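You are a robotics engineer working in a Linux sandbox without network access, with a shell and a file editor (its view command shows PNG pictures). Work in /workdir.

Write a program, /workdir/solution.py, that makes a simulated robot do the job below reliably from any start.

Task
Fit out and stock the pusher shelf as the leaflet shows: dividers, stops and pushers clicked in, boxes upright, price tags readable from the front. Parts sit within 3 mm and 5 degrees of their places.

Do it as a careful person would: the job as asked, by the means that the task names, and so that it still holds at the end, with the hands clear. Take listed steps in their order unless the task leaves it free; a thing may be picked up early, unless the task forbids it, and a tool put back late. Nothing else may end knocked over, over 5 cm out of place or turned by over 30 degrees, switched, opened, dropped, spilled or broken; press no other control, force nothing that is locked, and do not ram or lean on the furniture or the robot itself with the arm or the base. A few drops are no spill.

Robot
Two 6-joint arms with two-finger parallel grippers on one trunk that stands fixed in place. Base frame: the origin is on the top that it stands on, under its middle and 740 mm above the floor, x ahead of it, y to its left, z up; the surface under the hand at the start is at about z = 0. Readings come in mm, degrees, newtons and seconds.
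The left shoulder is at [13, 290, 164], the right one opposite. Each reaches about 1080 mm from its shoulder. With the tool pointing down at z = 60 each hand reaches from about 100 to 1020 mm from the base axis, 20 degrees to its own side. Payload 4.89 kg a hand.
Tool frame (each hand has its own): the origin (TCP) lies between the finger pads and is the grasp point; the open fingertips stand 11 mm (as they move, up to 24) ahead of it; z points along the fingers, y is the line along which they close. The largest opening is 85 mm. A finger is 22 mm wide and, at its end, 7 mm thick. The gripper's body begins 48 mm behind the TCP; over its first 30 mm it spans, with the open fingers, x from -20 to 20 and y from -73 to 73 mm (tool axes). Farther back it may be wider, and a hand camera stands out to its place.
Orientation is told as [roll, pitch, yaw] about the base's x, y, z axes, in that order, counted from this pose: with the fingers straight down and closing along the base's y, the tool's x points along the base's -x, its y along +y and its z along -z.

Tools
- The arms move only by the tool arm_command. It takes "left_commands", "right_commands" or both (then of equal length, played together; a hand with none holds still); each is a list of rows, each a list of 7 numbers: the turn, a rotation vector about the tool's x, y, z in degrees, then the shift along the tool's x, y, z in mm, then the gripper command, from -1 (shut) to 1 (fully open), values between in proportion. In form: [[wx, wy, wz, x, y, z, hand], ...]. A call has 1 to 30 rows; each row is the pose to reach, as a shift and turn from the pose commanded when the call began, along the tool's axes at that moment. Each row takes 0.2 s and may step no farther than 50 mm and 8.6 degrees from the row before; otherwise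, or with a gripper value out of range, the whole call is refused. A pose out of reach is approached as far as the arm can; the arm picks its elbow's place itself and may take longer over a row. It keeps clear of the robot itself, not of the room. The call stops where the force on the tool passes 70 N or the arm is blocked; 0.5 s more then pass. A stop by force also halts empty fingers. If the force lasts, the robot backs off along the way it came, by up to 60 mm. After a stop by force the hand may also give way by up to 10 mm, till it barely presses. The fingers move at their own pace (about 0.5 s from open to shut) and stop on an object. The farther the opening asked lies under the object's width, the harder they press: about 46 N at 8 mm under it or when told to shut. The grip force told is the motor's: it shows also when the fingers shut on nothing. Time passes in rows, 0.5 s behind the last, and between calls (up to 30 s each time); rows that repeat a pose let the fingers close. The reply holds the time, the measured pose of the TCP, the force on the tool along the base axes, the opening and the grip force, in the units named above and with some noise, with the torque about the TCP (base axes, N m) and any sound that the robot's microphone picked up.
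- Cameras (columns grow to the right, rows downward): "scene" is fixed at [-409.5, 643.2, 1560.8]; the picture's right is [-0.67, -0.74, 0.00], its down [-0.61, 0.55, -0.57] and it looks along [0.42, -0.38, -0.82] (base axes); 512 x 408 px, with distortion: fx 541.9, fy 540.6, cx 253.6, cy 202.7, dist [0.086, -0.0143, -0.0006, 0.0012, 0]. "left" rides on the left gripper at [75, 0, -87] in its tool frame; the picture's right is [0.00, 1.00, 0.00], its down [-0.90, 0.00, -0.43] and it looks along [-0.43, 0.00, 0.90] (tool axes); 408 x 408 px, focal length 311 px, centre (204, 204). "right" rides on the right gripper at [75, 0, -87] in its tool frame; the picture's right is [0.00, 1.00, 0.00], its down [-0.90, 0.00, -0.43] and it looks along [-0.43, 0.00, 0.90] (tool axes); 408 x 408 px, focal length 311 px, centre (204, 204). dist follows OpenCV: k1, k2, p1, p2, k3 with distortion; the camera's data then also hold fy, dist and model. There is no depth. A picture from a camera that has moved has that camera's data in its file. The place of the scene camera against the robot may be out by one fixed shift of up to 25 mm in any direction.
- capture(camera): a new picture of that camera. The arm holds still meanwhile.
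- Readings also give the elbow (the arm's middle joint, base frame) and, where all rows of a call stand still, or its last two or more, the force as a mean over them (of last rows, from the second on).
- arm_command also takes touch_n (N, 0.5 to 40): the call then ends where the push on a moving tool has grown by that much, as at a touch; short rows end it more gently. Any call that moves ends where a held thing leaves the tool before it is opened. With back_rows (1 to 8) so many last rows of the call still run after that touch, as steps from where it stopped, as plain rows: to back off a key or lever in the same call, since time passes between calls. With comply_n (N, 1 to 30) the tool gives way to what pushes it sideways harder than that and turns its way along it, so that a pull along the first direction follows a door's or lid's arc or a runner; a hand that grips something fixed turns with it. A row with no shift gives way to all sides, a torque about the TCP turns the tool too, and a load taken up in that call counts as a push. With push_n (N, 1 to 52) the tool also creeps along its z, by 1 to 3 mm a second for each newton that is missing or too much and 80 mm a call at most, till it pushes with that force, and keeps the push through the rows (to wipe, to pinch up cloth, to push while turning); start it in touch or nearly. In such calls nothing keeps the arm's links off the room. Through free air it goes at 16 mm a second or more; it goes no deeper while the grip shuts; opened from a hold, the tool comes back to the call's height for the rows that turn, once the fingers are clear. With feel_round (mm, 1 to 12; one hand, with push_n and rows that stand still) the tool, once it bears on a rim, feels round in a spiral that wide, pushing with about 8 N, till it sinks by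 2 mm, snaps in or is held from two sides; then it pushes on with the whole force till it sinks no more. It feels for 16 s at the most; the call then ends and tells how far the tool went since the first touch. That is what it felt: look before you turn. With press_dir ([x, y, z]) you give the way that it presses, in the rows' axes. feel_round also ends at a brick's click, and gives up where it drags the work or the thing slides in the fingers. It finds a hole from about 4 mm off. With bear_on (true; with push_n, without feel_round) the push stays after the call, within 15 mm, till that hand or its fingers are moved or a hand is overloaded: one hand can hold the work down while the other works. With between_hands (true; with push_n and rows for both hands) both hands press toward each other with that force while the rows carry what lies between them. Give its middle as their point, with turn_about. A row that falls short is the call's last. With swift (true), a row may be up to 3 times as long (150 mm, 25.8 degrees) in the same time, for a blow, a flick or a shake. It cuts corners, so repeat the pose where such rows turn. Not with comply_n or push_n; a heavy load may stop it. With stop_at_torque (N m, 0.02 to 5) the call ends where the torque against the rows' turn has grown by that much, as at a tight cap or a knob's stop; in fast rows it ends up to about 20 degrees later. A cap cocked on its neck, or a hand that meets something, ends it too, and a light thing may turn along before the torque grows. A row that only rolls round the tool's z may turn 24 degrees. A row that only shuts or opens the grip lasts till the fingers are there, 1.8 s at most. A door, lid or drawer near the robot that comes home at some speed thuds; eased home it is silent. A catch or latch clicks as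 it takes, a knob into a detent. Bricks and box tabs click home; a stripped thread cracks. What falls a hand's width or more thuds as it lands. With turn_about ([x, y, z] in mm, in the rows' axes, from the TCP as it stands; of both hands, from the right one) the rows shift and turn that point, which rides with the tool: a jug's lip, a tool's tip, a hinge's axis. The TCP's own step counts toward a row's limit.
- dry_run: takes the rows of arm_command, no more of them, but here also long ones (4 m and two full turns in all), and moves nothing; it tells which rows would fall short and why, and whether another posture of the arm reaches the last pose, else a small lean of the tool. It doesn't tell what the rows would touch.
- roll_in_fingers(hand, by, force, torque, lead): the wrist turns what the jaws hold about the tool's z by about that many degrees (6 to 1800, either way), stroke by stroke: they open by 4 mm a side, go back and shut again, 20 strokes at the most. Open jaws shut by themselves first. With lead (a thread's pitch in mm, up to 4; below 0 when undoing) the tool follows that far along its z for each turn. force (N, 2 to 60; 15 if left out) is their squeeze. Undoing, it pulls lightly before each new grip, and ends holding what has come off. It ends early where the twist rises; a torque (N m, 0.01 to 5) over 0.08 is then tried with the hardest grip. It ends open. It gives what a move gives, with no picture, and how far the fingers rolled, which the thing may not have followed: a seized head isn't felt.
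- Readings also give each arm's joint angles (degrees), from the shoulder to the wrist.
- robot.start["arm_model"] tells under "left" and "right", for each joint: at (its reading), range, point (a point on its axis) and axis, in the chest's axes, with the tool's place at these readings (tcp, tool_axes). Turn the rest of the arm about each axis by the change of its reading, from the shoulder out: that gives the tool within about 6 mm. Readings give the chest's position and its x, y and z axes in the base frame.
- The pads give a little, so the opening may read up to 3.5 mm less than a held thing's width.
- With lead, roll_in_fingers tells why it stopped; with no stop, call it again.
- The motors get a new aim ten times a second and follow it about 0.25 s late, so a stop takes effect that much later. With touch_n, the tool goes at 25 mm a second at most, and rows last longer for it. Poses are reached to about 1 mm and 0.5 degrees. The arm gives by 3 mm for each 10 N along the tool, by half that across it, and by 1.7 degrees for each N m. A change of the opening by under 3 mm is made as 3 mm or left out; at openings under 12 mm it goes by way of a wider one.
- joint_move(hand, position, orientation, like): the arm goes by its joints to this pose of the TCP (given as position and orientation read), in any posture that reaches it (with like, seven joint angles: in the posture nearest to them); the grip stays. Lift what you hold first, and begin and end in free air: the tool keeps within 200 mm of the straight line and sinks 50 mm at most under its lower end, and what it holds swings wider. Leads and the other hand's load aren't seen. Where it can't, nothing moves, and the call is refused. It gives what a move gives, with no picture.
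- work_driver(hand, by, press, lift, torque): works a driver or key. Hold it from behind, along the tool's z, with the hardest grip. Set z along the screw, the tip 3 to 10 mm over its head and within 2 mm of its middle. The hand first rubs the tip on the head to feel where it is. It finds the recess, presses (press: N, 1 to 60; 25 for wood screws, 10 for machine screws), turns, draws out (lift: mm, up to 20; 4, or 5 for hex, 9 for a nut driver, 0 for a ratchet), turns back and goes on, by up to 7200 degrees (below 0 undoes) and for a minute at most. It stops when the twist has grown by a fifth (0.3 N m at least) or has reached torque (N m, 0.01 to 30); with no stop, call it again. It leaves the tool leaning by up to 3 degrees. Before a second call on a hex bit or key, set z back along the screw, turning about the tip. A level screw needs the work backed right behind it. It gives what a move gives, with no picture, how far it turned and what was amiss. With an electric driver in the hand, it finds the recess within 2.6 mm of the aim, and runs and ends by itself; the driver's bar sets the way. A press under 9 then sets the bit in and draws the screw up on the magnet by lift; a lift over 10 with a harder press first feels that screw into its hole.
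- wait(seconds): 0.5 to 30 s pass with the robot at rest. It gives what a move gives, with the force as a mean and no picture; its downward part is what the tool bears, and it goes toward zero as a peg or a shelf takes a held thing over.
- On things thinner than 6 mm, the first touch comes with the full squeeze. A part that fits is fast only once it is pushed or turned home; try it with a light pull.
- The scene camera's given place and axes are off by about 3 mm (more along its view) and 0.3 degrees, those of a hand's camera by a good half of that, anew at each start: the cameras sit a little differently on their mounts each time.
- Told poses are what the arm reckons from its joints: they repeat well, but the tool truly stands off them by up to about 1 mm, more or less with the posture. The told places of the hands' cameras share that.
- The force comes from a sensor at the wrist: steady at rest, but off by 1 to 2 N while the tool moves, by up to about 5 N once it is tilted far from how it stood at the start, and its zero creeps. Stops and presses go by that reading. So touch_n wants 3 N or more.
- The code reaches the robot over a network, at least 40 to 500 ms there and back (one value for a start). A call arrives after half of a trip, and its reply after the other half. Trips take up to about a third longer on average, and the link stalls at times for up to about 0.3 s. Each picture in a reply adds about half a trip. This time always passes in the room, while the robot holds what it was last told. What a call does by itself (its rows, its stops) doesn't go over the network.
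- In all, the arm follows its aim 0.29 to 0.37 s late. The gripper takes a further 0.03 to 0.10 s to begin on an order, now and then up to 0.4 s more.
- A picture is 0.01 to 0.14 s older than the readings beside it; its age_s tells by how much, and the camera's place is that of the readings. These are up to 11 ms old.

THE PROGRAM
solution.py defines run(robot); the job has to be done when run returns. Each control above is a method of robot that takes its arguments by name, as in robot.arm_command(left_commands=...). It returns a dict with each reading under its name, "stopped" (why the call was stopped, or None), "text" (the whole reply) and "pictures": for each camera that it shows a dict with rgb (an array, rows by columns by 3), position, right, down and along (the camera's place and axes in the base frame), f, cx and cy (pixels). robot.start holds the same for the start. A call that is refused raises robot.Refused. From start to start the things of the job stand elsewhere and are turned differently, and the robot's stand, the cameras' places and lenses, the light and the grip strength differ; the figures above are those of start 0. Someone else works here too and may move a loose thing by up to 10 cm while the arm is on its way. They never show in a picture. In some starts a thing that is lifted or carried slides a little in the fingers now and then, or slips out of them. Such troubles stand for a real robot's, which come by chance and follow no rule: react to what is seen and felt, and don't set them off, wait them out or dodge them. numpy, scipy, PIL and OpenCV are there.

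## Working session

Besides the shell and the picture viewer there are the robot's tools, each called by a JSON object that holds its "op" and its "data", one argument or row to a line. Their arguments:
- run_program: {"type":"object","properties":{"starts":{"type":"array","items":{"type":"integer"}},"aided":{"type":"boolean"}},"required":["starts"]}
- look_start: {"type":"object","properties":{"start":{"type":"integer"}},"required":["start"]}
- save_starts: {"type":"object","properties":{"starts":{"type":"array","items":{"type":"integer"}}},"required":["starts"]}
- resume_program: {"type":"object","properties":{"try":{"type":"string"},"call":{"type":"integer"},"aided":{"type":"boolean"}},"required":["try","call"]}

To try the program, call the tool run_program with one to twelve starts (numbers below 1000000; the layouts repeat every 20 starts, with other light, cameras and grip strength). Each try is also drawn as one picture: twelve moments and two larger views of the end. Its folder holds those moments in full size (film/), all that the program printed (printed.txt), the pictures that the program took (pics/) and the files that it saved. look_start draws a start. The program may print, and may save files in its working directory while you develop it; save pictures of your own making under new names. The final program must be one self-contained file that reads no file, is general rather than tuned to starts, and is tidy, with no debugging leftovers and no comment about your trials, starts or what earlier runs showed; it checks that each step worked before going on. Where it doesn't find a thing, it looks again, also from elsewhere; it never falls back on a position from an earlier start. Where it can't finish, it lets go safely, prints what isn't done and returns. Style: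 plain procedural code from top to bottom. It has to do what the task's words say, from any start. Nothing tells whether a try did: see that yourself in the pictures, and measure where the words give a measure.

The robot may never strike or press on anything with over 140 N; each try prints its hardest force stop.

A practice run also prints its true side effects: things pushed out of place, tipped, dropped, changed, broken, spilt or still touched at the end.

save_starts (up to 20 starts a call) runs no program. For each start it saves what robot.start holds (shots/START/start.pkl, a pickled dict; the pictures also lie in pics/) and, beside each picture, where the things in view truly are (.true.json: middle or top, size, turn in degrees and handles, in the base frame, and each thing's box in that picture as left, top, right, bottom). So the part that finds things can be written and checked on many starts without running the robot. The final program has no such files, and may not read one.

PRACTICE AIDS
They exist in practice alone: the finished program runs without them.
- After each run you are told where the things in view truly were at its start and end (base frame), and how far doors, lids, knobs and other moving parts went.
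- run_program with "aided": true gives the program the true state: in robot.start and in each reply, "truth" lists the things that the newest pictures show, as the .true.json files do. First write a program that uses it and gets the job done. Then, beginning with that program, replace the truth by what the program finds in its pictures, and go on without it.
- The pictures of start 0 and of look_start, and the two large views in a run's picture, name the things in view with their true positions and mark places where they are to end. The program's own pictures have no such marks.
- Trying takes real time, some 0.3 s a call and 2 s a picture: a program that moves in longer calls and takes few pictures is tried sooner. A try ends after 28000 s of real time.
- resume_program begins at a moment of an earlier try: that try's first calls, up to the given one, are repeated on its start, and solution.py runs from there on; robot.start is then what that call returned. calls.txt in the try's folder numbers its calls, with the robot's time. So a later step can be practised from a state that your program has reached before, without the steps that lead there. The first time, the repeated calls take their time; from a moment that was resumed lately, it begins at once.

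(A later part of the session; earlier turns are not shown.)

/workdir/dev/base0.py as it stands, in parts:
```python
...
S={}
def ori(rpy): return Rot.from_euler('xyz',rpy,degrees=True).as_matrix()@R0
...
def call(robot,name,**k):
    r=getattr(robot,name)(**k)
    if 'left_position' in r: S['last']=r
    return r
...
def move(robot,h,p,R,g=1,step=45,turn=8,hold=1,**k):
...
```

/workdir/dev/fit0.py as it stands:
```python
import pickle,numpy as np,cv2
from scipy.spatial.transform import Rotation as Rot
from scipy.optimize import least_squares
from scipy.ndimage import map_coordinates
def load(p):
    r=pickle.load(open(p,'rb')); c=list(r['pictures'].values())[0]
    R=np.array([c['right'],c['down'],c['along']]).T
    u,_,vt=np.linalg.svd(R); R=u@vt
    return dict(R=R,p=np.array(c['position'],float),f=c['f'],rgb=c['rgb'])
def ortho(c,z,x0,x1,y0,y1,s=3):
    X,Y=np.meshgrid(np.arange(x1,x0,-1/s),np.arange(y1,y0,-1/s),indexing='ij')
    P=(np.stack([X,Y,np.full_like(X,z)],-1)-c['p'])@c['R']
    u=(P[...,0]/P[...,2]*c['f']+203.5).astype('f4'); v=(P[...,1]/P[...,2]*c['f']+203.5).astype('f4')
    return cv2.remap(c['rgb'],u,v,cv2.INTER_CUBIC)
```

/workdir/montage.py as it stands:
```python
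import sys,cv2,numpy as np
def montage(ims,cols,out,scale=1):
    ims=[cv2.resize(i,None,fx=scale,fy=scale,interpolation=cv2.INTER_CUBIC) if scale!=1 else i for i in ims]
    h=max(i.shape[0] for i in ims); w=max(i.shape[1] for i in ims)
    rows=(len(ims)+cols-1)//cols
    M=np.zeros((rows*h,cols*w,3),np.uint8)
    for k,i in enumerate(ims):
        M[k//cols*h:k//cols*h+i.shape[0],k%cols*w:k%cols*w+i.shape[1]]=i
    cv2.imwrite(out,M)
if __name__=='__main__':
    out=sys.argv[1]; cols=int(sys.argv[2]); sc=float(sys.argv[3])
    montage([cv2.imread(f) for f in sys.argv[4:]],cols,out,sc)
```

View /workdir/view/a.png

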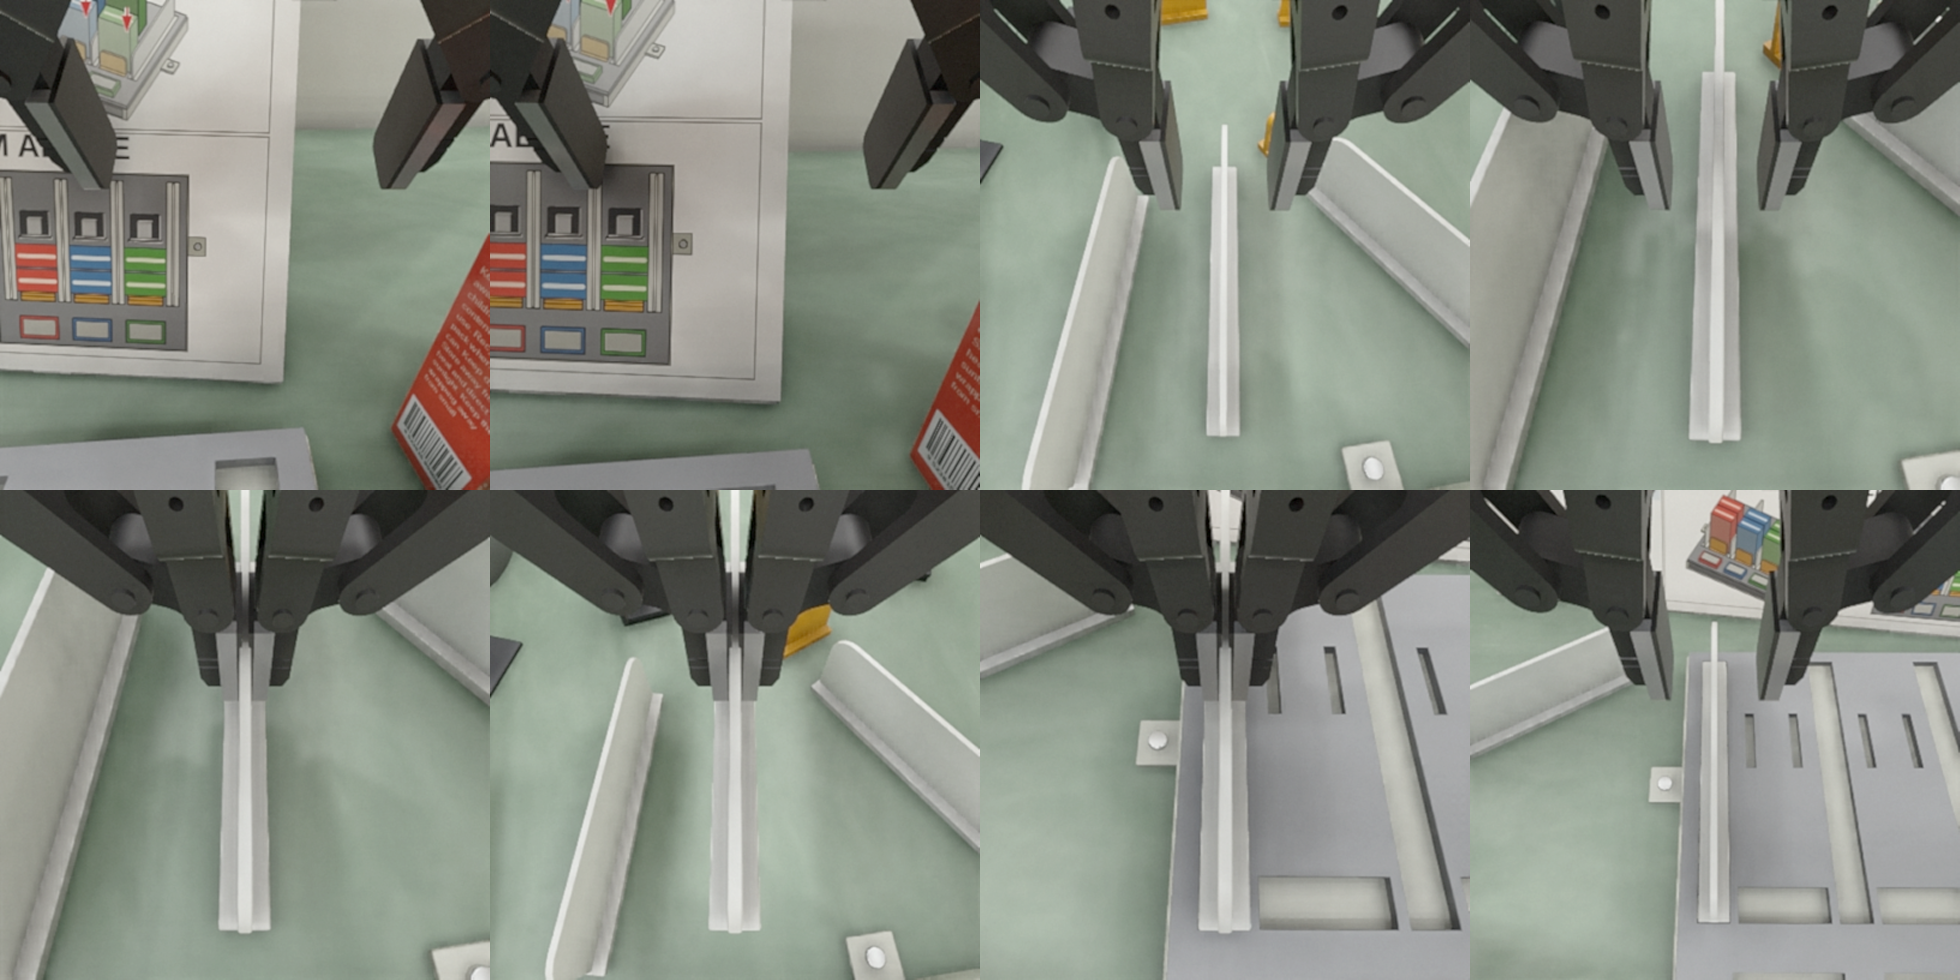

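```bash
cd /workdir; python3 - <<'E'
import sys; sys.path.insert(0,'dev')
from fit0 import *
c=load('runs/005_start1/top1.pkl'); im=c['rgb'][::-1,::-1,::-1]
cv2.imwrite('view/a.png',cv2.resize(im[125:315,0:180],None,fx=6,fy=6,interpolation=cv2.INTER_CUBIC))
E
```

```text
(no output)
```

View /workdir/view/a.png

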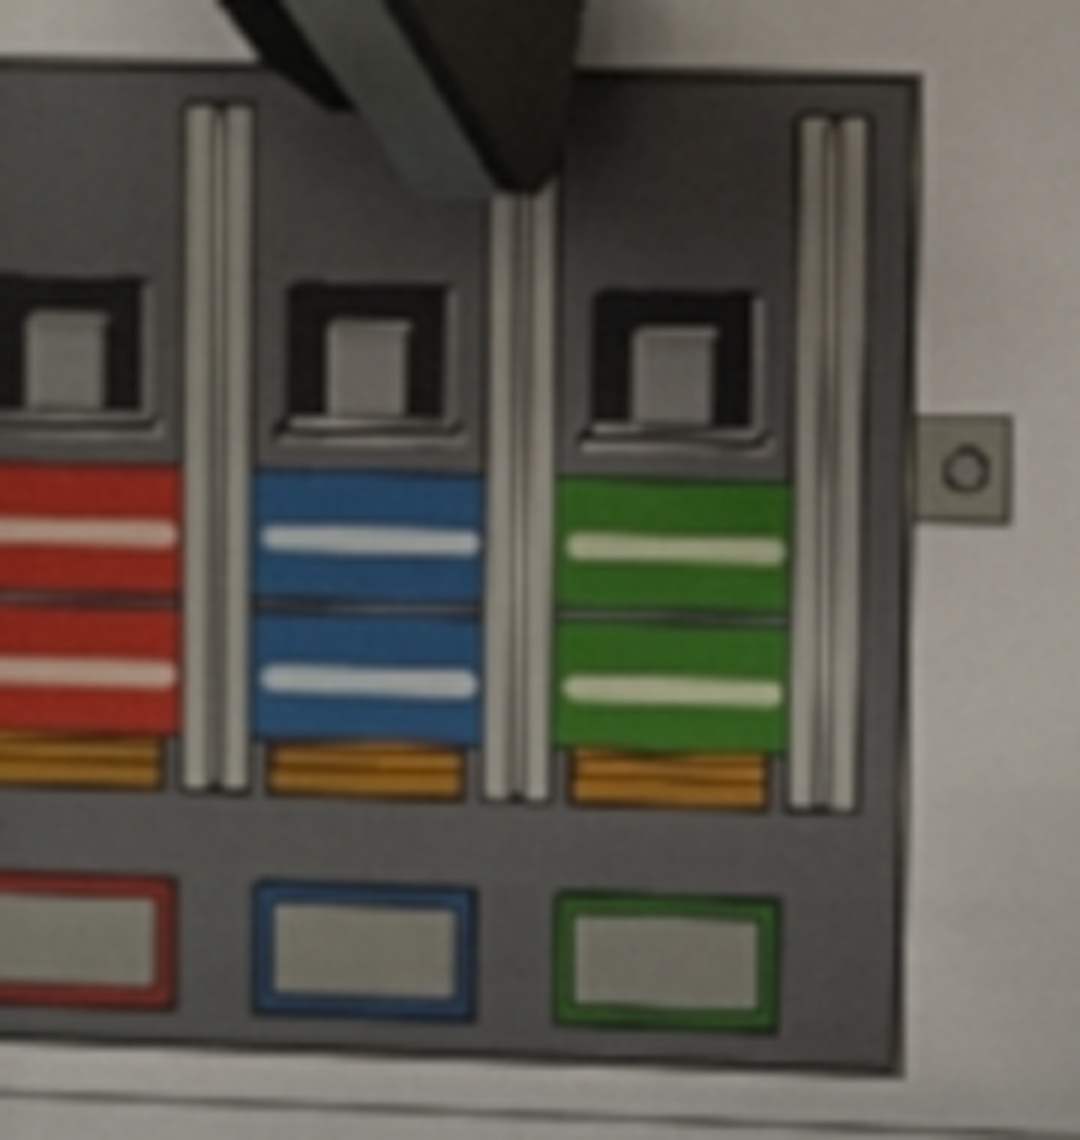

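```bash
cd /workdir; cat dev/base0.py > solution.py; cat >> solution.py <<'E'
def show(r,h='left'):
    print('   ',(r['stopped'] or '')[:70],'|',r[h+'_position'],r[h+'_orientation'],'F',r[h+'_contact_force'],'T',r[h+'_wrist_torque'],'open',r[h+'_opening'],r[h+'_finger_force'],r['clock'],{k:v for k,v in r.items() if not k.startswith(('left','right','chest','text','pictures','truth','clock','stopped'))})
def G(mm): return mm/42.5-1
def run(robot):
    S['last']=robot.start
    A=lambda rows,**k: call(robot,'arm_command',left_commands=rows,**k)
    print('start',robot.start['left_position'])
    for rows in ([[0,0,0,40*k,0,-30*k,1] for k in range(1,5)],[[0,0,0,30*k,20*k,40*k,1] for k in range(1,5)],[[0,0,0,0,0,0,1]],[[0,0,0,.3,0,0,1]],[[0,0,0,.3,0,0,1]],[[0,0,0,.3,0,0,1]],[[0,0,0,-.3,0,0,1]],[[0,0,0,-.3,0,0,1]],[[0,0,0,-.3,0,0,1]],[[0,0,.1,0,0,0,1]],[[0,0,.1,0,0,0,1]],[[0,0,-.2,0,0,0,1]],[[0,0,0,0,0,20,1]],[[0,0,0,0,0,-20,1]],[[0,0,0,0,0,20,1]],[[0,0,0,0,0,-20,1]],[[0,0,0,0,0,5,1]],[[0,0,0,0,0,5,1]],[[0,0,0,0,0,5,1]],[[0,0,0,0,0,5,1]],[[0,0,0,0,0,k,1] for k in range(1,11)],[[0,0,0,0,0,0,1]]*10,[[0,0,0,0,30,0,1]],[[0,0,0,0,-30,0,1]]):
        print(rows[-1]); show(A(rows))
    R=ori([0,0,82])
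    move(robot,'left',[293,195,120],R,G(30))
    move(robot,'left',[293,195,47],R,G(30))
    A([[0,0,0,0,0,0,-1]])
    move(robot,'left',[293,195,130],R,-1)
    R=ori([0,0,0])
    move(robot,'left',[348,59.8,130],R,-1)
    for dx,dy,dw in [(0,0,0),(1.5,0,0),(-1.5,0,0),(0,1.2,0),(0,-1.2,0),(0,0,.8),(0,0,-.8),(2.5,0,0),(-2.5,0,0),(0,2,0),(0,-2,0),(0,0,1.5)]:
        R=ori([0,0,dw])
        move(robot,'left',[348.5+dx,59.8+dy,80],R,-1)
        print(dx,dy,dw); show(A([[0,0,0,0,0,k*1.5,-1] for k in range(1,9)],touch_n=4))
        A([[0,0,0,0,0,-10,-1]])
    move(robot,'left',[350.5,61.5,80],ori([0,0,.8]),-1)
    show(A([[0,0,0,0,0,k*1.5,-1] for k in range(1,9)],touch_n=4))
    show(A([[0,0,0,0,0,0,-1]]*10,push_n=45,feel_round=4))
    show(A([[0,0,0,0,0,0,G(30)]]))
    move(robot,'left',[348,59.8,150],R,G(30))
E
```

```text
(no output)
```

{"op": "run_program", "data": {
  "starts": [1]
}}

```text
start 1: the program crashed; ended at 2 s after 2 calls; force stops 0; side effects: none; picture: runs/006_start1/film.png
truly, at the start (base frame, mm): mini zip bag box middle [298.0, -329.0, 45.0], turned -168.0 degrees; mini zip bag box middle [439.0, -241.0, 45.0], turned -78.0 degrees; red price tag middle [209.0, -407.0, 8.0], turned 143.0 degrees; ice cube bag box middle [308.0, -461.0, 45.0], turned -95.0 degrees; ice cube bag box middle [425.0, -337.0, 45.0], turned -60.0 degrees; blue price tag middle [122.0, -208.0, 8.0], turned -145.0 degrees; bag clip box middle [317.0, -253.0, 45.0], turned -106.0 degrees; bag clip box middle [373.0, -243.0, 45.0], turned -87.0 degrees; green price tag middle [204.0, -329.0, 8.0], turned -154.0 degrees; shelf divider middle [128.0, 135.0, 27.0], turned 3.0 degrees; shelf divider middle [227.0, 182.0, 27.0], turned -13.0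 degrees; shelf divider middle [293.0, 195.0, 27.0], turned -8.0 degrees; shelf divider middle [400.0, 186.0, 27.0], turned 31.0 degrees; front stop middle [290.0, 442.0, 18.0], turned 4.0 degrees; lane pusher middle [122.0, 294.0, 18.0], turned 159.0 degrees; front stop middle [355.0, 294.0, 18.0], turned 25.0 degrees
truly, at the end (base frame, mm): mini zip bag box middle [298.0, -329.0, 45.0], turned -168.0 degrees; mini zip bag box middle [439.0, -241.0, 45.0], turned -78.0 degrees; red price tag middle [209.0, -407.0, 8.0], turned 143.0 degrees; ice cube bag box middle [308.0, -461.0, 45.0], turned -95.0 degrees; ice cube bag box middle [425.0, -337.0, 45.0], turned -60.0 degrees; blue price tag middle [122.0, -208.0, 8.0], turned -145.0 degrees; bag clip box middle [317.0, -253.0, 45.0], turned -106.0 degrees; bag clip box middle [373.0, -243.0, 45.0], turned -87.0 degrees; green price tag middle [204.0, -329.0, 8.0], turned -154.0 degrees; shelf divider middle [128.0, 135.0, 27.0], turned 3.0 degrees; shelf divider middle [227.0, 182.0, 27.0], turned -13.0 degrees; shelf divider middle [293.0, 195.0, 27.0], turned -8.0 degrees; shelf divider middle [400.0, 186.0, 27.0], turned 31.0 degrees; front stop middle [290.0, 442.0, 18.0], turned 4.0 degrees; lane pusher middle [122.0, 294.0, 18.0], turned 159.0 degrees; front stop middle [355.0, 294.0, 18.0], turned 25.0 degrees
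start [553.3, 90.0, 275.5]
[0, 0, 0, 160, 0, -120, 1]
     | [393.2, 89.8, 395.4] [0.0, -0.2, 0.0] F [-0.1, -0.4, 0.7] T [0.1, 0.0, -0.02] open 85.3 0.0 1.6 {}
[0, 0, 0, 120, 80, 160, 1]
Traceback (most recent call last):
  File "solution.py", line 46, in run
    print(rows[-1]); show(A(rows))
                          ~^^^^^^
  File "solution.py", line 43, in <lambda>
    A=lambda rows,**k: call(robot,'arm_command',left_commands=rows,**k)
                       ~~~~^^^^^^^^^^^^^^^^^^^^^^^^^^^^^^^^^^^^^^^^^^^^
  File "solution.py", line 9, in call
    r=getattr(robot,name)(**k)
Refused: row 1 steps farther than a row can; nothing moved
```

```bash
cd /workdir; grep -v "^move" runs/006_start1/printed.txt | sed 's/stopped in row//; s/(left hand): the force on the tool changed by as much//' | cut -c1-260 | paste - - | cut -c1-330
```

```text
start [553.3, 90.0, 275.5]	[0, 0, 0, 160, 0, -120, 1]
     | [393.2, 89.8, 395.4] [0.0, -0.2, 0.0] F [-0.1, -0.4, 0.7] T [0.1, 0.0, -0.02] open 85.3 0.0 1.6 {}	[0, 0, 0, 120, 80, 160, 1]
Traceback (most recent call last):	  File "<frozen runpy>", line 203, in _run_module_as_main
  File "solution.py", line 43, in <lambda>	    A=lambda rows,**k: call(robot,'arm_command',left_commands=rows,**k)
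                       ~~~~^^^^^^^^^^^^^^^^^^^^^^^^^^^^^^^^^^^^^^^^^^^^	  File "solution.py", line 9, in call
Refused: row 1 steps farther than a row can; nothing moved	
```

```bash
cd /workdir; sed -i 's/\[\[0,0,0,30\*k,20\*k,40\*k,1\] for k in range(1,5)\]/[[0,0,0,20*k,20*k,35*k,1] for k in range(1,5)]/' solution.py
```

```text
(no output)
```

{"op": "run_program", "data": {
  "starts": [1]
}}

```text
start 1: the program ran to its end; ended at 106 s after 70 calls; force stops 0; side effects: none; picture: runs/007_start1/film.png
truly, at the start (base frame, mm): mini zip bag box middle [298.0, -329.0, 45.0], turned -168.0 degrees; mini zip bag box middle [439.0, -241.0, 45.0], turned -78.0 degrees; red price tag middle [209.0, -407.0, 8.0], turned 143.0 degrees; ice cube bag box middle [308.0, -461.0, 45.0], turned -95.0 degrees; ice cube bag box middle [425.0, -337.0, 45.0], turned -60.0 degrees; blue price tag middle [122.0, -208.0, 8.0], turned -145.0 degrees; bag clip box middle [317.0, -253.0, 45.0], turned -106.0 degrees; bag clip box middle [373.0, -243.0, 45.0], turned -87.0 degrees; green price tag middle [204.0, -329.0, 8.0], turned -154.0 degrees; shelf divider middle [128.0, 135.0, 27.0], turned 3.0 degrees; shelf divider middle [227.0, 182.0, 27.0], turned -13.0 degrees; shelf divider middle [293.0, 195.0, 27.0], turned -8.0 degrees; shelf divider middle [400.0, 186.0, 27.0], turned 31.0 degrees; front stop middle [290.0, 442.0, 18.0], turned 4.0 degrees; lane pusher middle [122.0, 294.0, 18.0], turned 159.0 degrees; front stop middle [355.0, 294.0, 18.0], turned 25.0 degrees
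truly, at the end (base frame, mm): mini zip bag box middle [298.0, -329.0, 45.0], turned -168.0 degrees; mini zip bag box middle [439.0, -241.0, 45.0], turned -78.0 degrees; red price tag middle [209.0, -407.0, 8.0], turned 143.0 degrees; ice cube bag box middle [308.0, -461.0, 45.0], turned -95.0 degrees; ice cube bag box middle [425.0, -337.0, 45.0], turned -60.0 degrees; blue price tag middle [122.0, -208.0, 8.0], turned -145.0 degrees; bag clip box middle [317.0, -253.0, 45.0], turned -106.0 degrees; bag clip box middle [373.0, -243.0, 45.0], turned -87.0 degrees; green price tag middle [204.0, -329.0, 8.0], turned -154.0 degrees; shelf divider middle [128.0, 135.0, 27.0], turned 3.0 degrees; shelf divider middle [227.0, 182.0, 27.0], turned -13.0 degrees; shelf divider middle [349.0, 60.0, 49.0], turned -90.0 degrees; shelf divider middle [400.0, 186.0, 27.0], turned 31.0 degrees; front stop middle [290.0, 442.0, 18.0], turned 4.0 degrees; lane pusher middle [122.0, 294.0, 18.0], turned 159.0 degrees; front stop middle [355.0, 294.0, 18.0], turned 25.0 degrees
-0.5 -0.1] 0.55 None 70.3 [] [34.7, 7.2, 0.0, 124.9, 131.7, 90.3, 33.8]
0 0 -0.8
    stopped in row 7 (left hand): the force on the tool changed by as much | [349.0, 59.6, 72.6] [0.5, 0.0, -0.5] F [2.4, -1.1, -1.6] T [0.13, 0.08, 0.22] open 3.1 51.5 72.5 {}
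move left [351.   59.8  80. ] err [ 0.1 -0.4 -0.4] 0.33 None 74.8 [] [34.2, 7.2, 0.0, 125.3, 132.7, 89.8, 34.1]
2.5 0 0
    stopped in row 7 (left hand): the force on the tool changed by as much | [350.5, 59.5, 73.6] [-0.2, -0.1, -0.1] F [-1.1, 0.3, 0.2] T [-0.03, -0.07, 0.01] open 2.9 51.2 76.7 {}
move left [346.   59.8  80. ] err [ 0.6 -0.2 -0.1] 0.22 None 79.0 [] [34.5, 6.8, 0.0, 125.7, 132.6, 89.8, 34.4]
-2.5 0 0
    stopped in row 7 (left hand): the force on the tool changed by as much | [346.4, 59.7, 74.6] [-0.2, 0.5, -0.2] F [0.7, -0.1, 0.3] T [0.03, 0.11, 0.0] open 2.9 50.9 81.1 {}
move left [348.5  61.8  80. ] err [0.  0.  0.3] 0.44 None 83.3 [] [34.4, 6.9, 0.0, 125.4, 132.1, 90.3, 34.7]
0 2 0
    stopped in row 6 (left hand): the force on the tool changed by as much | [348.6, 61.8, 74.9] [0.3, 0.0, 0.3] F [1.2, -0.4, 0.5] T [0.08, 0.16, 0.0] open 2.9 51.0 85.3 {}
move left [348.5  57.8  80. ] err [-0.1 -0.1  0.5] 0.28 None 87.6 [] [34.6, 7.0, 0.0, 125.2, 132.4, 89.8, 34.4]
0 -2 0
    stopped in row 6 (left hand): the force on the tool changed by as much | [348.6, 57.8, 74.7] [-0.2, 0.0, -0.2] F [-0.6, 0.7, 1.5] T [-0.04, -0.19, 0.01] open 2.9 51.2 89.5 {}
move left [348.5  59.8  80. ] err [ 0.1 -0.2 -0.5] 0.14 None 91.8 [] [34.5, 7.1, 0.0, 125.3, 132.3, 90.1, 36.1]
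0 0 1.5
    stopped in row 6 (left hand): the force on the tool changed by as much | [348.3, 59.9, 74.8] [0.1, 0.0, 1.6] F [0.8, 0.1, 0.0] T [-0.01, 0.07, 0.0] open 2.9 51.1 93.6 {}
move left [350.5  61.5  80. ] err [-0.3  0.  -0.3] 0.32 None 95.9 [] [34.2, 7.0, 0.0, 125.3, 132.3, 90.1, 35.3]
    stopped in row 6 (left hand): the force on the tool changed by as much | [350.4, 61.7, 74.9] [0.1, 0.0, 1.1] F [0.8, -1.0, 0.0] T [0.15, 0.05, 0.01] open 2.9 51.3 97.9 {}
    stopped in row 10 (left hand): it sank and bears again, or is held fro | [349.4, 59.9, 69.1] [0.1, 0.5, -0.2] F [0.2, -0.5, 0.9] T [0.11, -0.03, -0.03] open 2.9 50.8 102.8 {'the left tool went since the first touch': [-0.7, -1.6, -5.9], 'heard': 'snap'}
     | [349.4, 60.0, 69.0] [0.1, 0.5, -0.2] F [0.1, -0.4, -0.5] T [0.09, 0.01, 0.0] open 29.9 0.1 104.0 {}
move left [348.   59.8 150. ] err [-0.1  0.2 -0.2] 0.3 None 105.5 [] [34.4, 0.3, 0.0, 120.0, 120.4, 89.9, 36.0]
```

```bash
cd /workdir; grep -v "^move" runs/007_start1/printed.txt | tail -n +2 | sed 's/stopped in row//; s/(left hand): the force on the tool changed by as much//' | cut -c1-260 | paste - - | cut -c1-300
```

```text
[0, 0, 0, 160, 0, -120, 1]	     | [393.2, 89.8, 395.4] [0.0, -0.2, 0.0] F [-0.1, -0.4, 0.7] T [0.1, 0.0, -0.02] open 85.3 0.0 1.6 {}
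[0, 0, 0, 80, 80, 140, 1]	     | [313.3, 169.7, 256.1] [-0.1, 0.0, 0.0] F [1.6, -0.1, -0.3] T [0.04, 0.23, 0.01] open 85.3 0.0 3.2 {}
[0, 0, 0, 0, 0, 0, 1]	     | [313.3, 169.7, 256.1] [0.0, 0.0, 0.0] F [1.2, -0.1, -0.2] T [0.05, 0.17, 0.01] open 85.3 0.0 4.3 {}
[0, 0, 0, 0.3, 0, 0, 1]	     | [313.3, 169.6, 256.1] [0.0, 0.0, 0.0] F [1.5, -0.3, -0.1] T [0.07, 0.21, 0.01] open 85.3 0.0 5.3 {}
[0, 0, 0, 0.3, 0, 0, 1]	     | [313.3, 169.6, 256.1] [0.0, 0.0, 0.0] F [1.4, -0.4, -0.1] T [0.07, 0.19, 0.01] open 85.3 0.0 6.4 {}
[0, 0, 0, 0.3, 0, 0, 1]	     | [312.2, 169.6, 256.0] [0.0, 0.0, 0.0] F [1.2, -0.3, -0.7] T [0.07, 0.16, 0.01] open 85.3 0.0 7.4 {}
[0, 0, 0, -0.3, 0, 0, 1]	     | [312.2, 169.6, 256.0] [0.0, 0.0, 0.0] F [1.4, -0.2, -0.5] T [0.06, 0.19, 0.0] open 85.3 0.1 8.5 {}
[0, 0, 0, -0.3, 0, 0, 1]	     | [313.3, 169.5, 255.6] [0.0, 0.0, 0.0] F [1.0, -0.2, -0.9] T [0.07, 0.13, -0.02] open 85.3 0.1 9.5 {}
[0, 0, 0, -0.3, 0, 0, 1]	     | [313.3, 169.5, 255.6] [0.0, 0.0, 0.0] F [0.9, -0.2, -0.5] T [0.07, 0.13, -0.02] open 85.3 0.0 10.6 {}
[0, 0, 0.1, 0, 0, 0, 1]	     | [313.3, 169.5, 255.6] [0.0, 0.0, 0.0] F [0.8, -0.6, -0.3] T [0.12, 0.12, -0.02] open 85.3 0.0 11.6 {}
[0, 0, 0.1, 0, 0, 0, 1]	     | [313.3, 169.5, 255.6] [0.0, 0.0, 0.0] F [1.3, -0.2, -0.6] T [0.06, 0.2, -0.01] open 85.3 0.1 12.7 {}
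[0, 0, -0.2, 0, 0, 0, 1]	     | [313.3, 169.5, 255.6] [0.0, 0.0, 0.0] F [1.0, -0.4, -0.3] T [0.09, 0.14, -0.02] open 85.3 0.1 13.7 {}
[0, 0, 0, 0, 0, 20, 1]	     | [313.1, 169.5, 235.6] [0.0, 0.1, 0.0] F [0.7, -0.2, -0.5] T [0.04, 0.1, 0.0] open 85.3 0.0 14.8 {}
[0, 0, 0, 0, 0, -20, 1]	     | [313.1, 169.7, 255.7] [0.0, 0.0, 0.0] F [0.1, -0.6, -0.7] T [0.1, 0.02, -0.02] open 85.3 0.0 15.8 {}
[0, 0, 0, 0, 0, 20, 1]	     | [313.3, 169.5, 236.1] [0.0, 0.0, 0.0] F [0.2, 0.0, 0.2] T [0.0, 0.04, 0.0] open 85.3 0.0 16.9 {}
[0, 0, 0, 0, 0, -20, 1]	     | [313.2, 169.5, 255.1] [0.0, 0.0, 0.0] F [1.0, -0.1, -0.3] T [0.03, 0.15, -0.03] open 85.3 0.0 17.9 {}
[0, 0, 0, 0, 0, 5, 1]	     | [313.1, 169.5, 250.8] [0.0, 0.0, 0.0] F [-0.3, -0.2, 0.2] T [0.06, -0.04, 0.01] open 85.3 0.1 18.9 {}
[0, 0, 0, 0, 0, 5, 1]	     | [313.0, 169.7, 245.6] [0.0, 0.1, 0.0] F [0.5, 0.0, -0.4] T [0.01, 0.06, 0.01] open 85.3 0.1 20.0 {}
[0, 0, 0, 0, 0, 5, 1]	     | [313.2, 169.4, 240.5] [0.0, 0.0, 0.0] F [0.8, -0.2, -0.8] T [0.05, 0.1, 0.01] open 85.3 0.1 21.1 {}
[0, 0, 0, 0, 0, 5, 1]	     | [313.2, 169.5, 235.4] [0.0, 0.0, 0.0] F [0.6, 0.0, 0.0] T [0.01, 0.07, 0.0] open 85.3 0.0 22.1 {}
[0, 0, 0, 0, 0, 10, 1]	     | [313.4, 169.4, 225.4] [0.0, 0.0, 0.0] F [0.4, -0.6, 0.3] T [0.08, 0.05, 0.01] open 85.3 0.0 24.9 {}
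[0, 0, 0, 0, 0, 0, 1]	     | [313.3, 169.4, 225.4] [0.0, 0.0, 0.0] F [0.4, -0.3, 0.2] T [0.05, 0.05, 0.01] open 85.3 0.1 27.8 {}
[0, 0, 0, 0, 30, 0, 1]	     | [313.3, 199.6, 225.0] [-0.1, 0.0, 0.0] F [0.0, -0.6, 0.0] T [0.09, -0.01, -0.02] open 85.3 0.1 28.8 {}
[0, 0, 0, 0, -30, 0, 1]	     | [313.3, 169.7, 225.3] [0.1, 0.0, 0.0] F [0.7, -0.4, -1.3] T [0.07, 0.12, -0.02] open 85.3 0.1 29.9 {}
0 0 0	     8  | [348.8, 59.8, 70.1] [0.4, -0.4, 0.3] F [0.7, -0.1, 0.9] T [0.04, 0.11, -0.01] open 2.9 51.7 44.7 {}
1.5 0 0	     8  | [349.8, 59.9, 70.2] [-0.1, 0.2, -0.2] F [-0.2, 0.0, 0.3] T [0.02, -0.01, 0.01] open 2.9 51.4 49.5 {}
-1.5 0 0	     7  | [347.7, 60.2, 74.6] [-0.1, 0.4, -0.3] F [0.6, -0.4, 1.7] T [0.08, 0.14, -0.01] open 2.9 51.4 53.8 {}
0 1.2 0	     8  | [349.0, 60.3, 70.1] [-0.1, -0.3, 0.2] F [-0.1, -0.1, 0.9] T [-0.04, -0.04, -0.02] open 2.9 51.2 58.6 {}
0 -1.2 0	     8  | [348.9, 59.5, 71.9] [0.5, 0.1, 0.2] F [1.1, 0.5, -0.2] T [0.1, 0.04, -0.06] open 2.9 50.9 63.2 {}
0 0 0.8	     8  | [348.7, 60.1, 70.3] [0.0, -0.4, 0.4] F [0.4, -0.7, 0.7] T [0.14, 0.01, -0.11] open 2.9 51.5 68.0 {}
0 0 -0.8	     7  | [349.0, 59.6, 72.6] [0.5, 0.0, -0.5] F [2.4, -1.1, -1.6] T [0.13, 0.08, 0.22] open 3.1 51.5 72.5 {}
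2.5 0 0	     7  | [350.5, 59.5, 73.6] [-0.2, -0.1, -0.1] F [-1.1, 0.3, 0.2] T [-0.03, -0.07, 0.01] open 2.9 51.2 76.7 {}
-2.5 0 0	     7  | [346.4, 59.7, 74.6] [-0.2, 0.5, -0.2] F [0.7, -0.1, 0.3] T [0.03, 0.11, 0.0] open 2.9 50.9 81.1 {}
0 2 0	     6  | [348.6, 61.8, 74.9] [0.3, 0.0, 0.3] F [1.2, -0.4, 0.5] T [0.08, 0.16, 0.0] open 2.9 51.0 85.3 {}
0 -2 0	     6  | [348.6, 57.8, 74.7] [-0.2, 0.0, -0.2] F [-0.6, 0.7, 1.5] T [-0.04, -0.19, 0.01] open 2.9 51.2 89.5 {}
0 0 1.5	     6  | [348.3, 59.9, 74.8] [0.1, 0.0, 1.6] F [0.8, 0.1, 0.0] T [-0.01, 0.07, 0.0] open 2.9 51.1 93.6 {}
     6  | [350.4, 61.7, 74.9] [0.1, 0.0, 1.1] F [0.8, -1.0, 0.0] T [0.15, 0.05, 0.01] open 2.9 51.3 97.9 {}	     10 (left hand): it sank and bears again, or is held fro | [349.4, 59.9, 69.1] [0.1, 0.5, -0.2] F [0.2, -0.5, 0.9] T [0.11, -0.03, -0.03] open 2.9 50.8 102.8 {'the left tool went since the
     | [349.4, 60.0, 69.0] [0.1, 0.5, -0.2] F [0.1, -0.4, -0.5] T [0.09, 0.01, 0.0] open 29.9 0.1 104.0 {}	
```

```bash
cd /workdir; python3 - <<'E'
import sys; sys.path.insert(0,'dev')
from fit0 import *
from montage import montage
def crop(n,x,y,w=100):
    im=load(f'runs/004_start1/{n}.pkl')['rgb'][::-1,::-1,::-1]
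    im=cv2.LUT(im.copy(),((np.arange(256)/255.)**0.55*255).astype('uint8'))
    return cv2.resize(im[max(0,y-w//2):y+w//2,max(0,x-w//2):x+w//2],(480,480),interpolation=cv2.INTER_CUBIC)
montage([crop('push0',203,210,110),crop('push2',205,200,135),crop('push3',198,198,140),crop('push21',218,195,110),crop('push22',230,218,145),crop('push22',148,180,80),crop('stop0',205,203,110),crop('push21',140,305,130),crop('div1',190,215,70),crop('div1',90,215,110),crop('div1',370,170,76),crop('push3',70,165,120)],4,'view/a.png')
import pickle
for s in (0,5,9,13):
    m=pickle.load(open(f'shots/{s}/start.pkl','rb'))['arm_model']; print(m['left']['point'][0],m['right']['point'][0],m['left']['range'])
E
```

```text
[60.0, 420.0, 0.0] [60.0, -420.0, 0.0] [[-170.0, 170.0], [-95.0, 112.0], [0.0, 0.0], [2.0, 164.0], [-66.0, 273.0], [-170.0, 170.0], [-175.0, 175.0]]
[60.0, 420.0, 0.0] [60.0, -420.0, 0.0] [[-170.0, 170.0], [-95.0, 112.0], [0.0, 0.0], [2.0, 164.0], [-66.0, 273.0], [-170.0, 170.0], [-175.0, 175.0]]
[60.0, 420.0, 0.0] [60.0, -420.0, 0.0] [[-170.0, 170.0], [-95.0, 112.0], [0.0, 0.0], [2.0, 164.0], [-66.0, 273.0], [-170.0, 170.0], [-175.0, 175.0]]
[60.0, 420.0, 0.0] [60.0, -420.0, 0.0] [[-170.0, 170.0], [-95.0, 112.0], [0.0, 0.0], [2.0, 164.0], [-66.0, 273.0], [-170.0, 170.0], [-175.0, 175.0]]
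```

View /workdir/view/a.png

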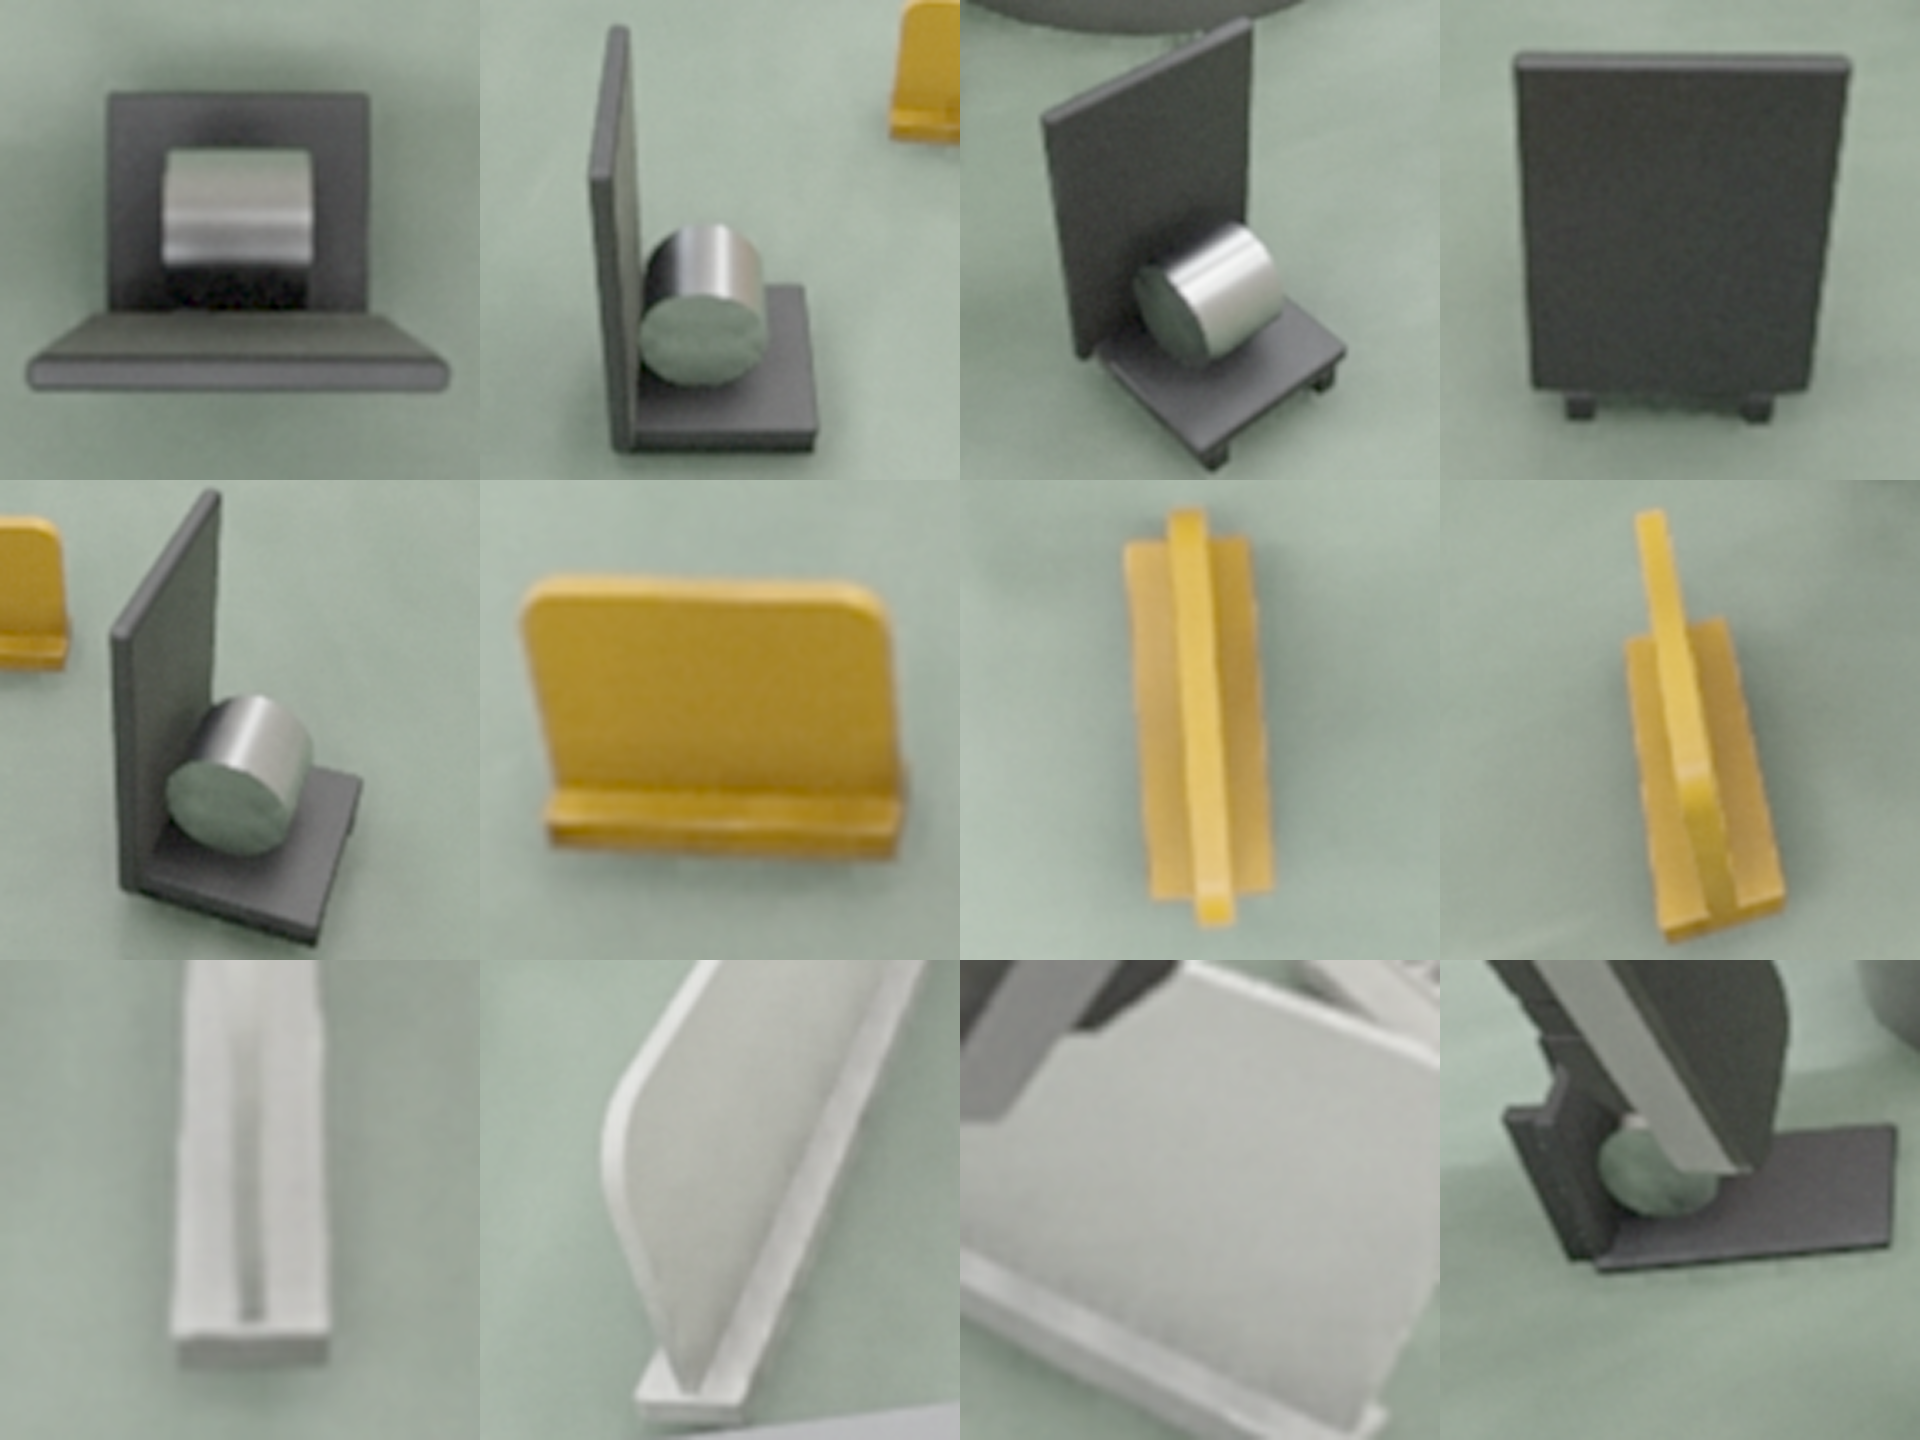

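```bash
cd /workdir; cat > dev/k0.py <<'E'
import itertools

import cv2
import numpy as np
from scipy.spatial import ConvexHull
from scipy.spatial.transform import Rotation

HANDS = ("left", "right")
SIDE = {"left": 1.0, "right": -1.0}
UP = np.array([0.0, 0.0, 1.0])
inv = np.linalg.inv
norm = np.linalg.norm


def frame(position=(0, 0, 0), turn=(0, 0, 0)):
    """A pose from a position and a rotation vector."""
    pose = np.eye(4)
    pose[:3, :3] = Rotation.from_rotvec(np.array(turn, float), degrees=True).as_matrix()
    pose[:3, 3] = position
    return pose


def turn_of(pose):
    return Rotation.from_matrix(pose[:3, :3]).as_rotvec(degrees=True)


def apply(pose, points):
    return np.asarray(points, float) @ pose[:3, :3].T + pose[:3, 3]


def unit(vector):
    return vector / np.maximum(norm(vector, axis=-1, keepdims=True), 1e-9)


def between(a, b, share):
    pose = a @ frame(turn=share * turn_of(inv(a) @ b))
    pose[:3, 3] = a[:3, 3] + share * (b[:3, 3] - a[:3, 3])
    return pose


def gap(a, b):
    return norm(a[:3, 3] - b[:3, 3]), norm(turn_of(inv(a) @ b))


TOOL_DOWN = frame(turn=(0, 180, 0))
CAMERA_MOUNT = frame((75, 0, -87), (0, -25.5, 0)) @ frame(turn=(0, 0, 90))
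ARM_BASE = np.array([60.0, 420.0, 164.0])
UPPER_ARM, FOREARM, WRIST_ASIDE, WRIST_LINK, WRIST_TO_TCP = 425.0, 392.0, 134.0, 100.0, 242.0
JOINT_RANGE = np.array([[-165, 165], [-90, 107], [12, 161], [-60, 268], [15, 165], [-171, 171]])


def mirror(hand):
    return np.diag([1.0, -SIDE[hand], 1.0, 1.0])


def arm_chain(hand, joints):
    """The tool's pose and the arm's corner points for six joint angles."""
    pan, lift, elbow, pitch, swing, roll = joints
    base = frame(ARM_BASE * (1, -1, 1), (0, 0, pan))
    upper = base @ frame(turn=(0, lift, 0))
    fore = upper @ frame((0, 0, UPPER_ARM), (0, elbow, 0))
    wrist = fore @ frame((0, WRIST_ASIDE, FOREARM), (0, -pitch, 0))
    head = wrist @ frame((WRIST_LINK, 0, 0), (90 - swing, 0, 0))
    tool = head @ frame((0, 0, -WRIST_TO_TCP), (0, 0, -roll)) @ TOOL_DOWN
    flip = mirror(hand)
    return [flip @ link @ flip for link in (base, upper, fore, wrist, head, tool)]


def arm_joints(hand, tool):
    """The joint angles that give this tool pose with the elbow up, or None."""
    tool = mirror(hand) @ tool @ mirror(hand)
    head = tool[:3, 3] - WRIST_TO_TCP * tool[:3, 2] - ARM_BASE * (1, -1, 1)
    if np.hypot(*head[:2]) < WRIST_ASIDE + 15:
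        return None
    pan = np.arctan2(head[1], head[0]) - np.arcsin(WRIST_ASIDE / np.hypot(*head[:2]))
    out, aside = np.array([np.cos(pan), np.sin(pan), 0]), np.array([-np.sin(pan), np.cos(pan), 0])
    link = unit(np.cross(tool[:3, 2], aside))
    wrist = head - WRIST_LINK * link
    reach = np.hypot(wrist @ out, wrist[2])
    bend = (reach ** 2 - UPPER_ARM ** 2 - FOREARM ** 2) / (2 * UPPER_ARM * FOREARM)
    if abs(bend) > 1:
        return None
    elbow = np.arccos(bend)
    lift = np.arctan2(wrist @ out, wrist[2]) - np.arctan2(FOREARM * np.sin(elbow), UPPER_ARM + FOREARM * bend)
    pitch = lift + elbow + np.arctan2(link[2], link @ out)
    swing = np.arccos(tool[:3, 2] @ aside)
    roll = np.arctan2(link @ tool[:3, 1], -link @ tool[:3, 0])
    joints = np.degrees([pan, lift, elbow, pitch, swing, roll])
    joints[3] = (joints[3] + 76) % 360 - 76
    inside = (joints > JOINT_RANGE[:, 0]) & (joints < JOINT_RANGE[:, 1])
    return joints if inside.all() else None


def tool_pose(reply, hand):
    pose = frame(reply[hand + "_position"])
    pose[:3, :3] = Rotation.from_euler("xyz", reply[hand + "_orientation"], degrees=True).as_matrix()
    return pose @ TOOL_DOWN


def camera_over(position, target, heading):
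    """The tool pose that puts the hand camera at position, aimed at target, the fingers toward heading."""
    along = unit(np.subtract(target, position).astype(float))
    right = unit(np.cross(frame(turn=(0, 0, heading))[:3, 0], along))
    camera = frame(position)
    camera[:3, :3] = np.column_stack([right, np.cross(along, right), along])
    return camera @ inv(CAMERA_MOUNT)
E
cat > dev/t3.py <<'E'
import sys,pickle,glob; sys.path.insert(0,'dev')
from k0 import *
np.set_printoptions(precision=1,suppress=True)
for s in (0,2,7):
    r=pickle.load(open(f'shots/{s}/start.pkl','rb'))
    for h in HANDS:
        T=tool_pose(r,h); q=arm_joints(h,T); print(q,r[h+'_joint angles'],gap(arm_chain(h,q)[-1],T))
        c=r['pictures'][h]; C=T@CAMERA_MOUNT; print(C[:3,3]-c['position'],(C[:3,:3]-np.array([c['right'],c['down'],c['along']]).T).round(3).tolist())
for h,p,o,j in [('left',[372.7,-40.0,336.4],[-0.2,-24.5,0.1],[49.8,0.6,98.3,115.4,108.4,47.2]),('left',[292.2,194.6,46.7],[0,.2,82.2],[19.5,-8.7,147.6,139,89.8,101.6]),('right',[308,-396.8,153.3],[0,-24.5,-90],[-2.4,-30.4,144.2,114.6,114.6,87.5])]:
    T=tool_pose({h+'_position':p,h+'_orientation':o},h); q=arm_joints(h,T); print(q,j,gap(arm_chain(h,q)[-1],T))
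print(camera_over((330,0,420),(330,0,0),0))
E
python3 dev/t3.py
```

```text
[20.1 11.8 88.  99.8 90.  20.1] [20.1, 11.8, 0.0, 88.0, 99.8, 90.0, 20.1] (np.float64(8.526512829121202e-14), np.float64(1.393378996971841e-14))
[-0.6 -0.2  0.2] [[0.001, -0.0, 0.0], [0.0, -0.002, 0.001], [0.001, 0.0, 0.0]]
[ -9.7 -11.4 103.1  91.6  90.   -9.8] [-9.7, -11.4, 0.0, 103.1, 91.6, 90.0, -9.7] (np.float64(1.797546735911271e-13), np.float64(1.0160332450713822e-14))
[ 0.8 -0.7  0.5] [[-0.0, 0.0, -0.0], [-0.0, -0.0, 0.0], [0.0, -0.0, -0.0]]
[-60.3   3.9  99.8 103.7  90.  -60.3] [-60.3, 3.9, 0.0, 99.8, 103.6, 90.0, -60.3] (np.float64(1.2710574864626038e-13), np.float64(7.689286128244836e-15))
[0.5 0.4 0. ] [[0.0, 0.0, -0.0], [0.0, -0.0, 0.0], [0.0, -0.0, -0.0]]
[-3.4 16.7 82.4 99.  90.2 -3.5] [-3.4, 16.6, 0.0, 82.4, 99.0, 90.2, -3.5] (np.float64(8.038873388460929e-14), np.float64(3.141216321139836e-14))
[-0.4  0.5  0.2] [[-0.0, 0.0, -0.0], [-0.0, 0.001, -0.001], [-0.001, -0.0, -0.0]]
[ 34.5  15.3  87.3 102.7  90.1  34.5] [34.6, 15.3, 0.0, 87.3, 102.6, 90.0, 34.6] (np.float64(1.797546735911271e-13), np.float64(1.352968750431321e-14))
[ 0.  -0.2 -0.3] [[0.001, -0.0, 0.0], [0.0, -0.0, -0.001], [-0.001, 0.0, 0.0]]
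[-69.8  -9.8 101.9  92.   90.  -69.8] [-69.8, -9.8, 0.0, 101.9, 92.0, 90.0, -69.7] (np.float64(1.2710574864626038e-13), np.float64(6.346616480326024e-15))
[ 0.5 -0.3  0.3] [[-0.001, 0.0, -0.0], [-0.0, 0.001, -0.0], [-0.0, -0.0, -0.0]]
[ 49.8   0.7  98.3 115.4 108.4  47.2] [49.8, 0.6, 98.3, 115.4, 108.4, 47.2] (np.float64(2.481819080425819e-13), np.float64(1.65114040998318e-14))
[ 19.5  -8.6 147.5 139.   89.8 101.7] [19.5, -8.7, 147.6, 139, 89.8, 101.6] (np.float64(1.2789769243681803e-13), np.float64(1.2678430707245542e-14))
[ -2.4 -30.5 144.4 115.  114.5  87.3] [-2.4, -30.4, 144.2, 114.6, 114.6, 87.5] (np.float64(1.2710574864626038e-13), np.float64(1.739532010180566e-14))
[[ -0.9   0.   -0.4 360.2]
 [  0.    1.    0.   -0. ]
 [  0.4   0.   -0.9 309.2]
 [  0.    0.    0.    1. ]]
```

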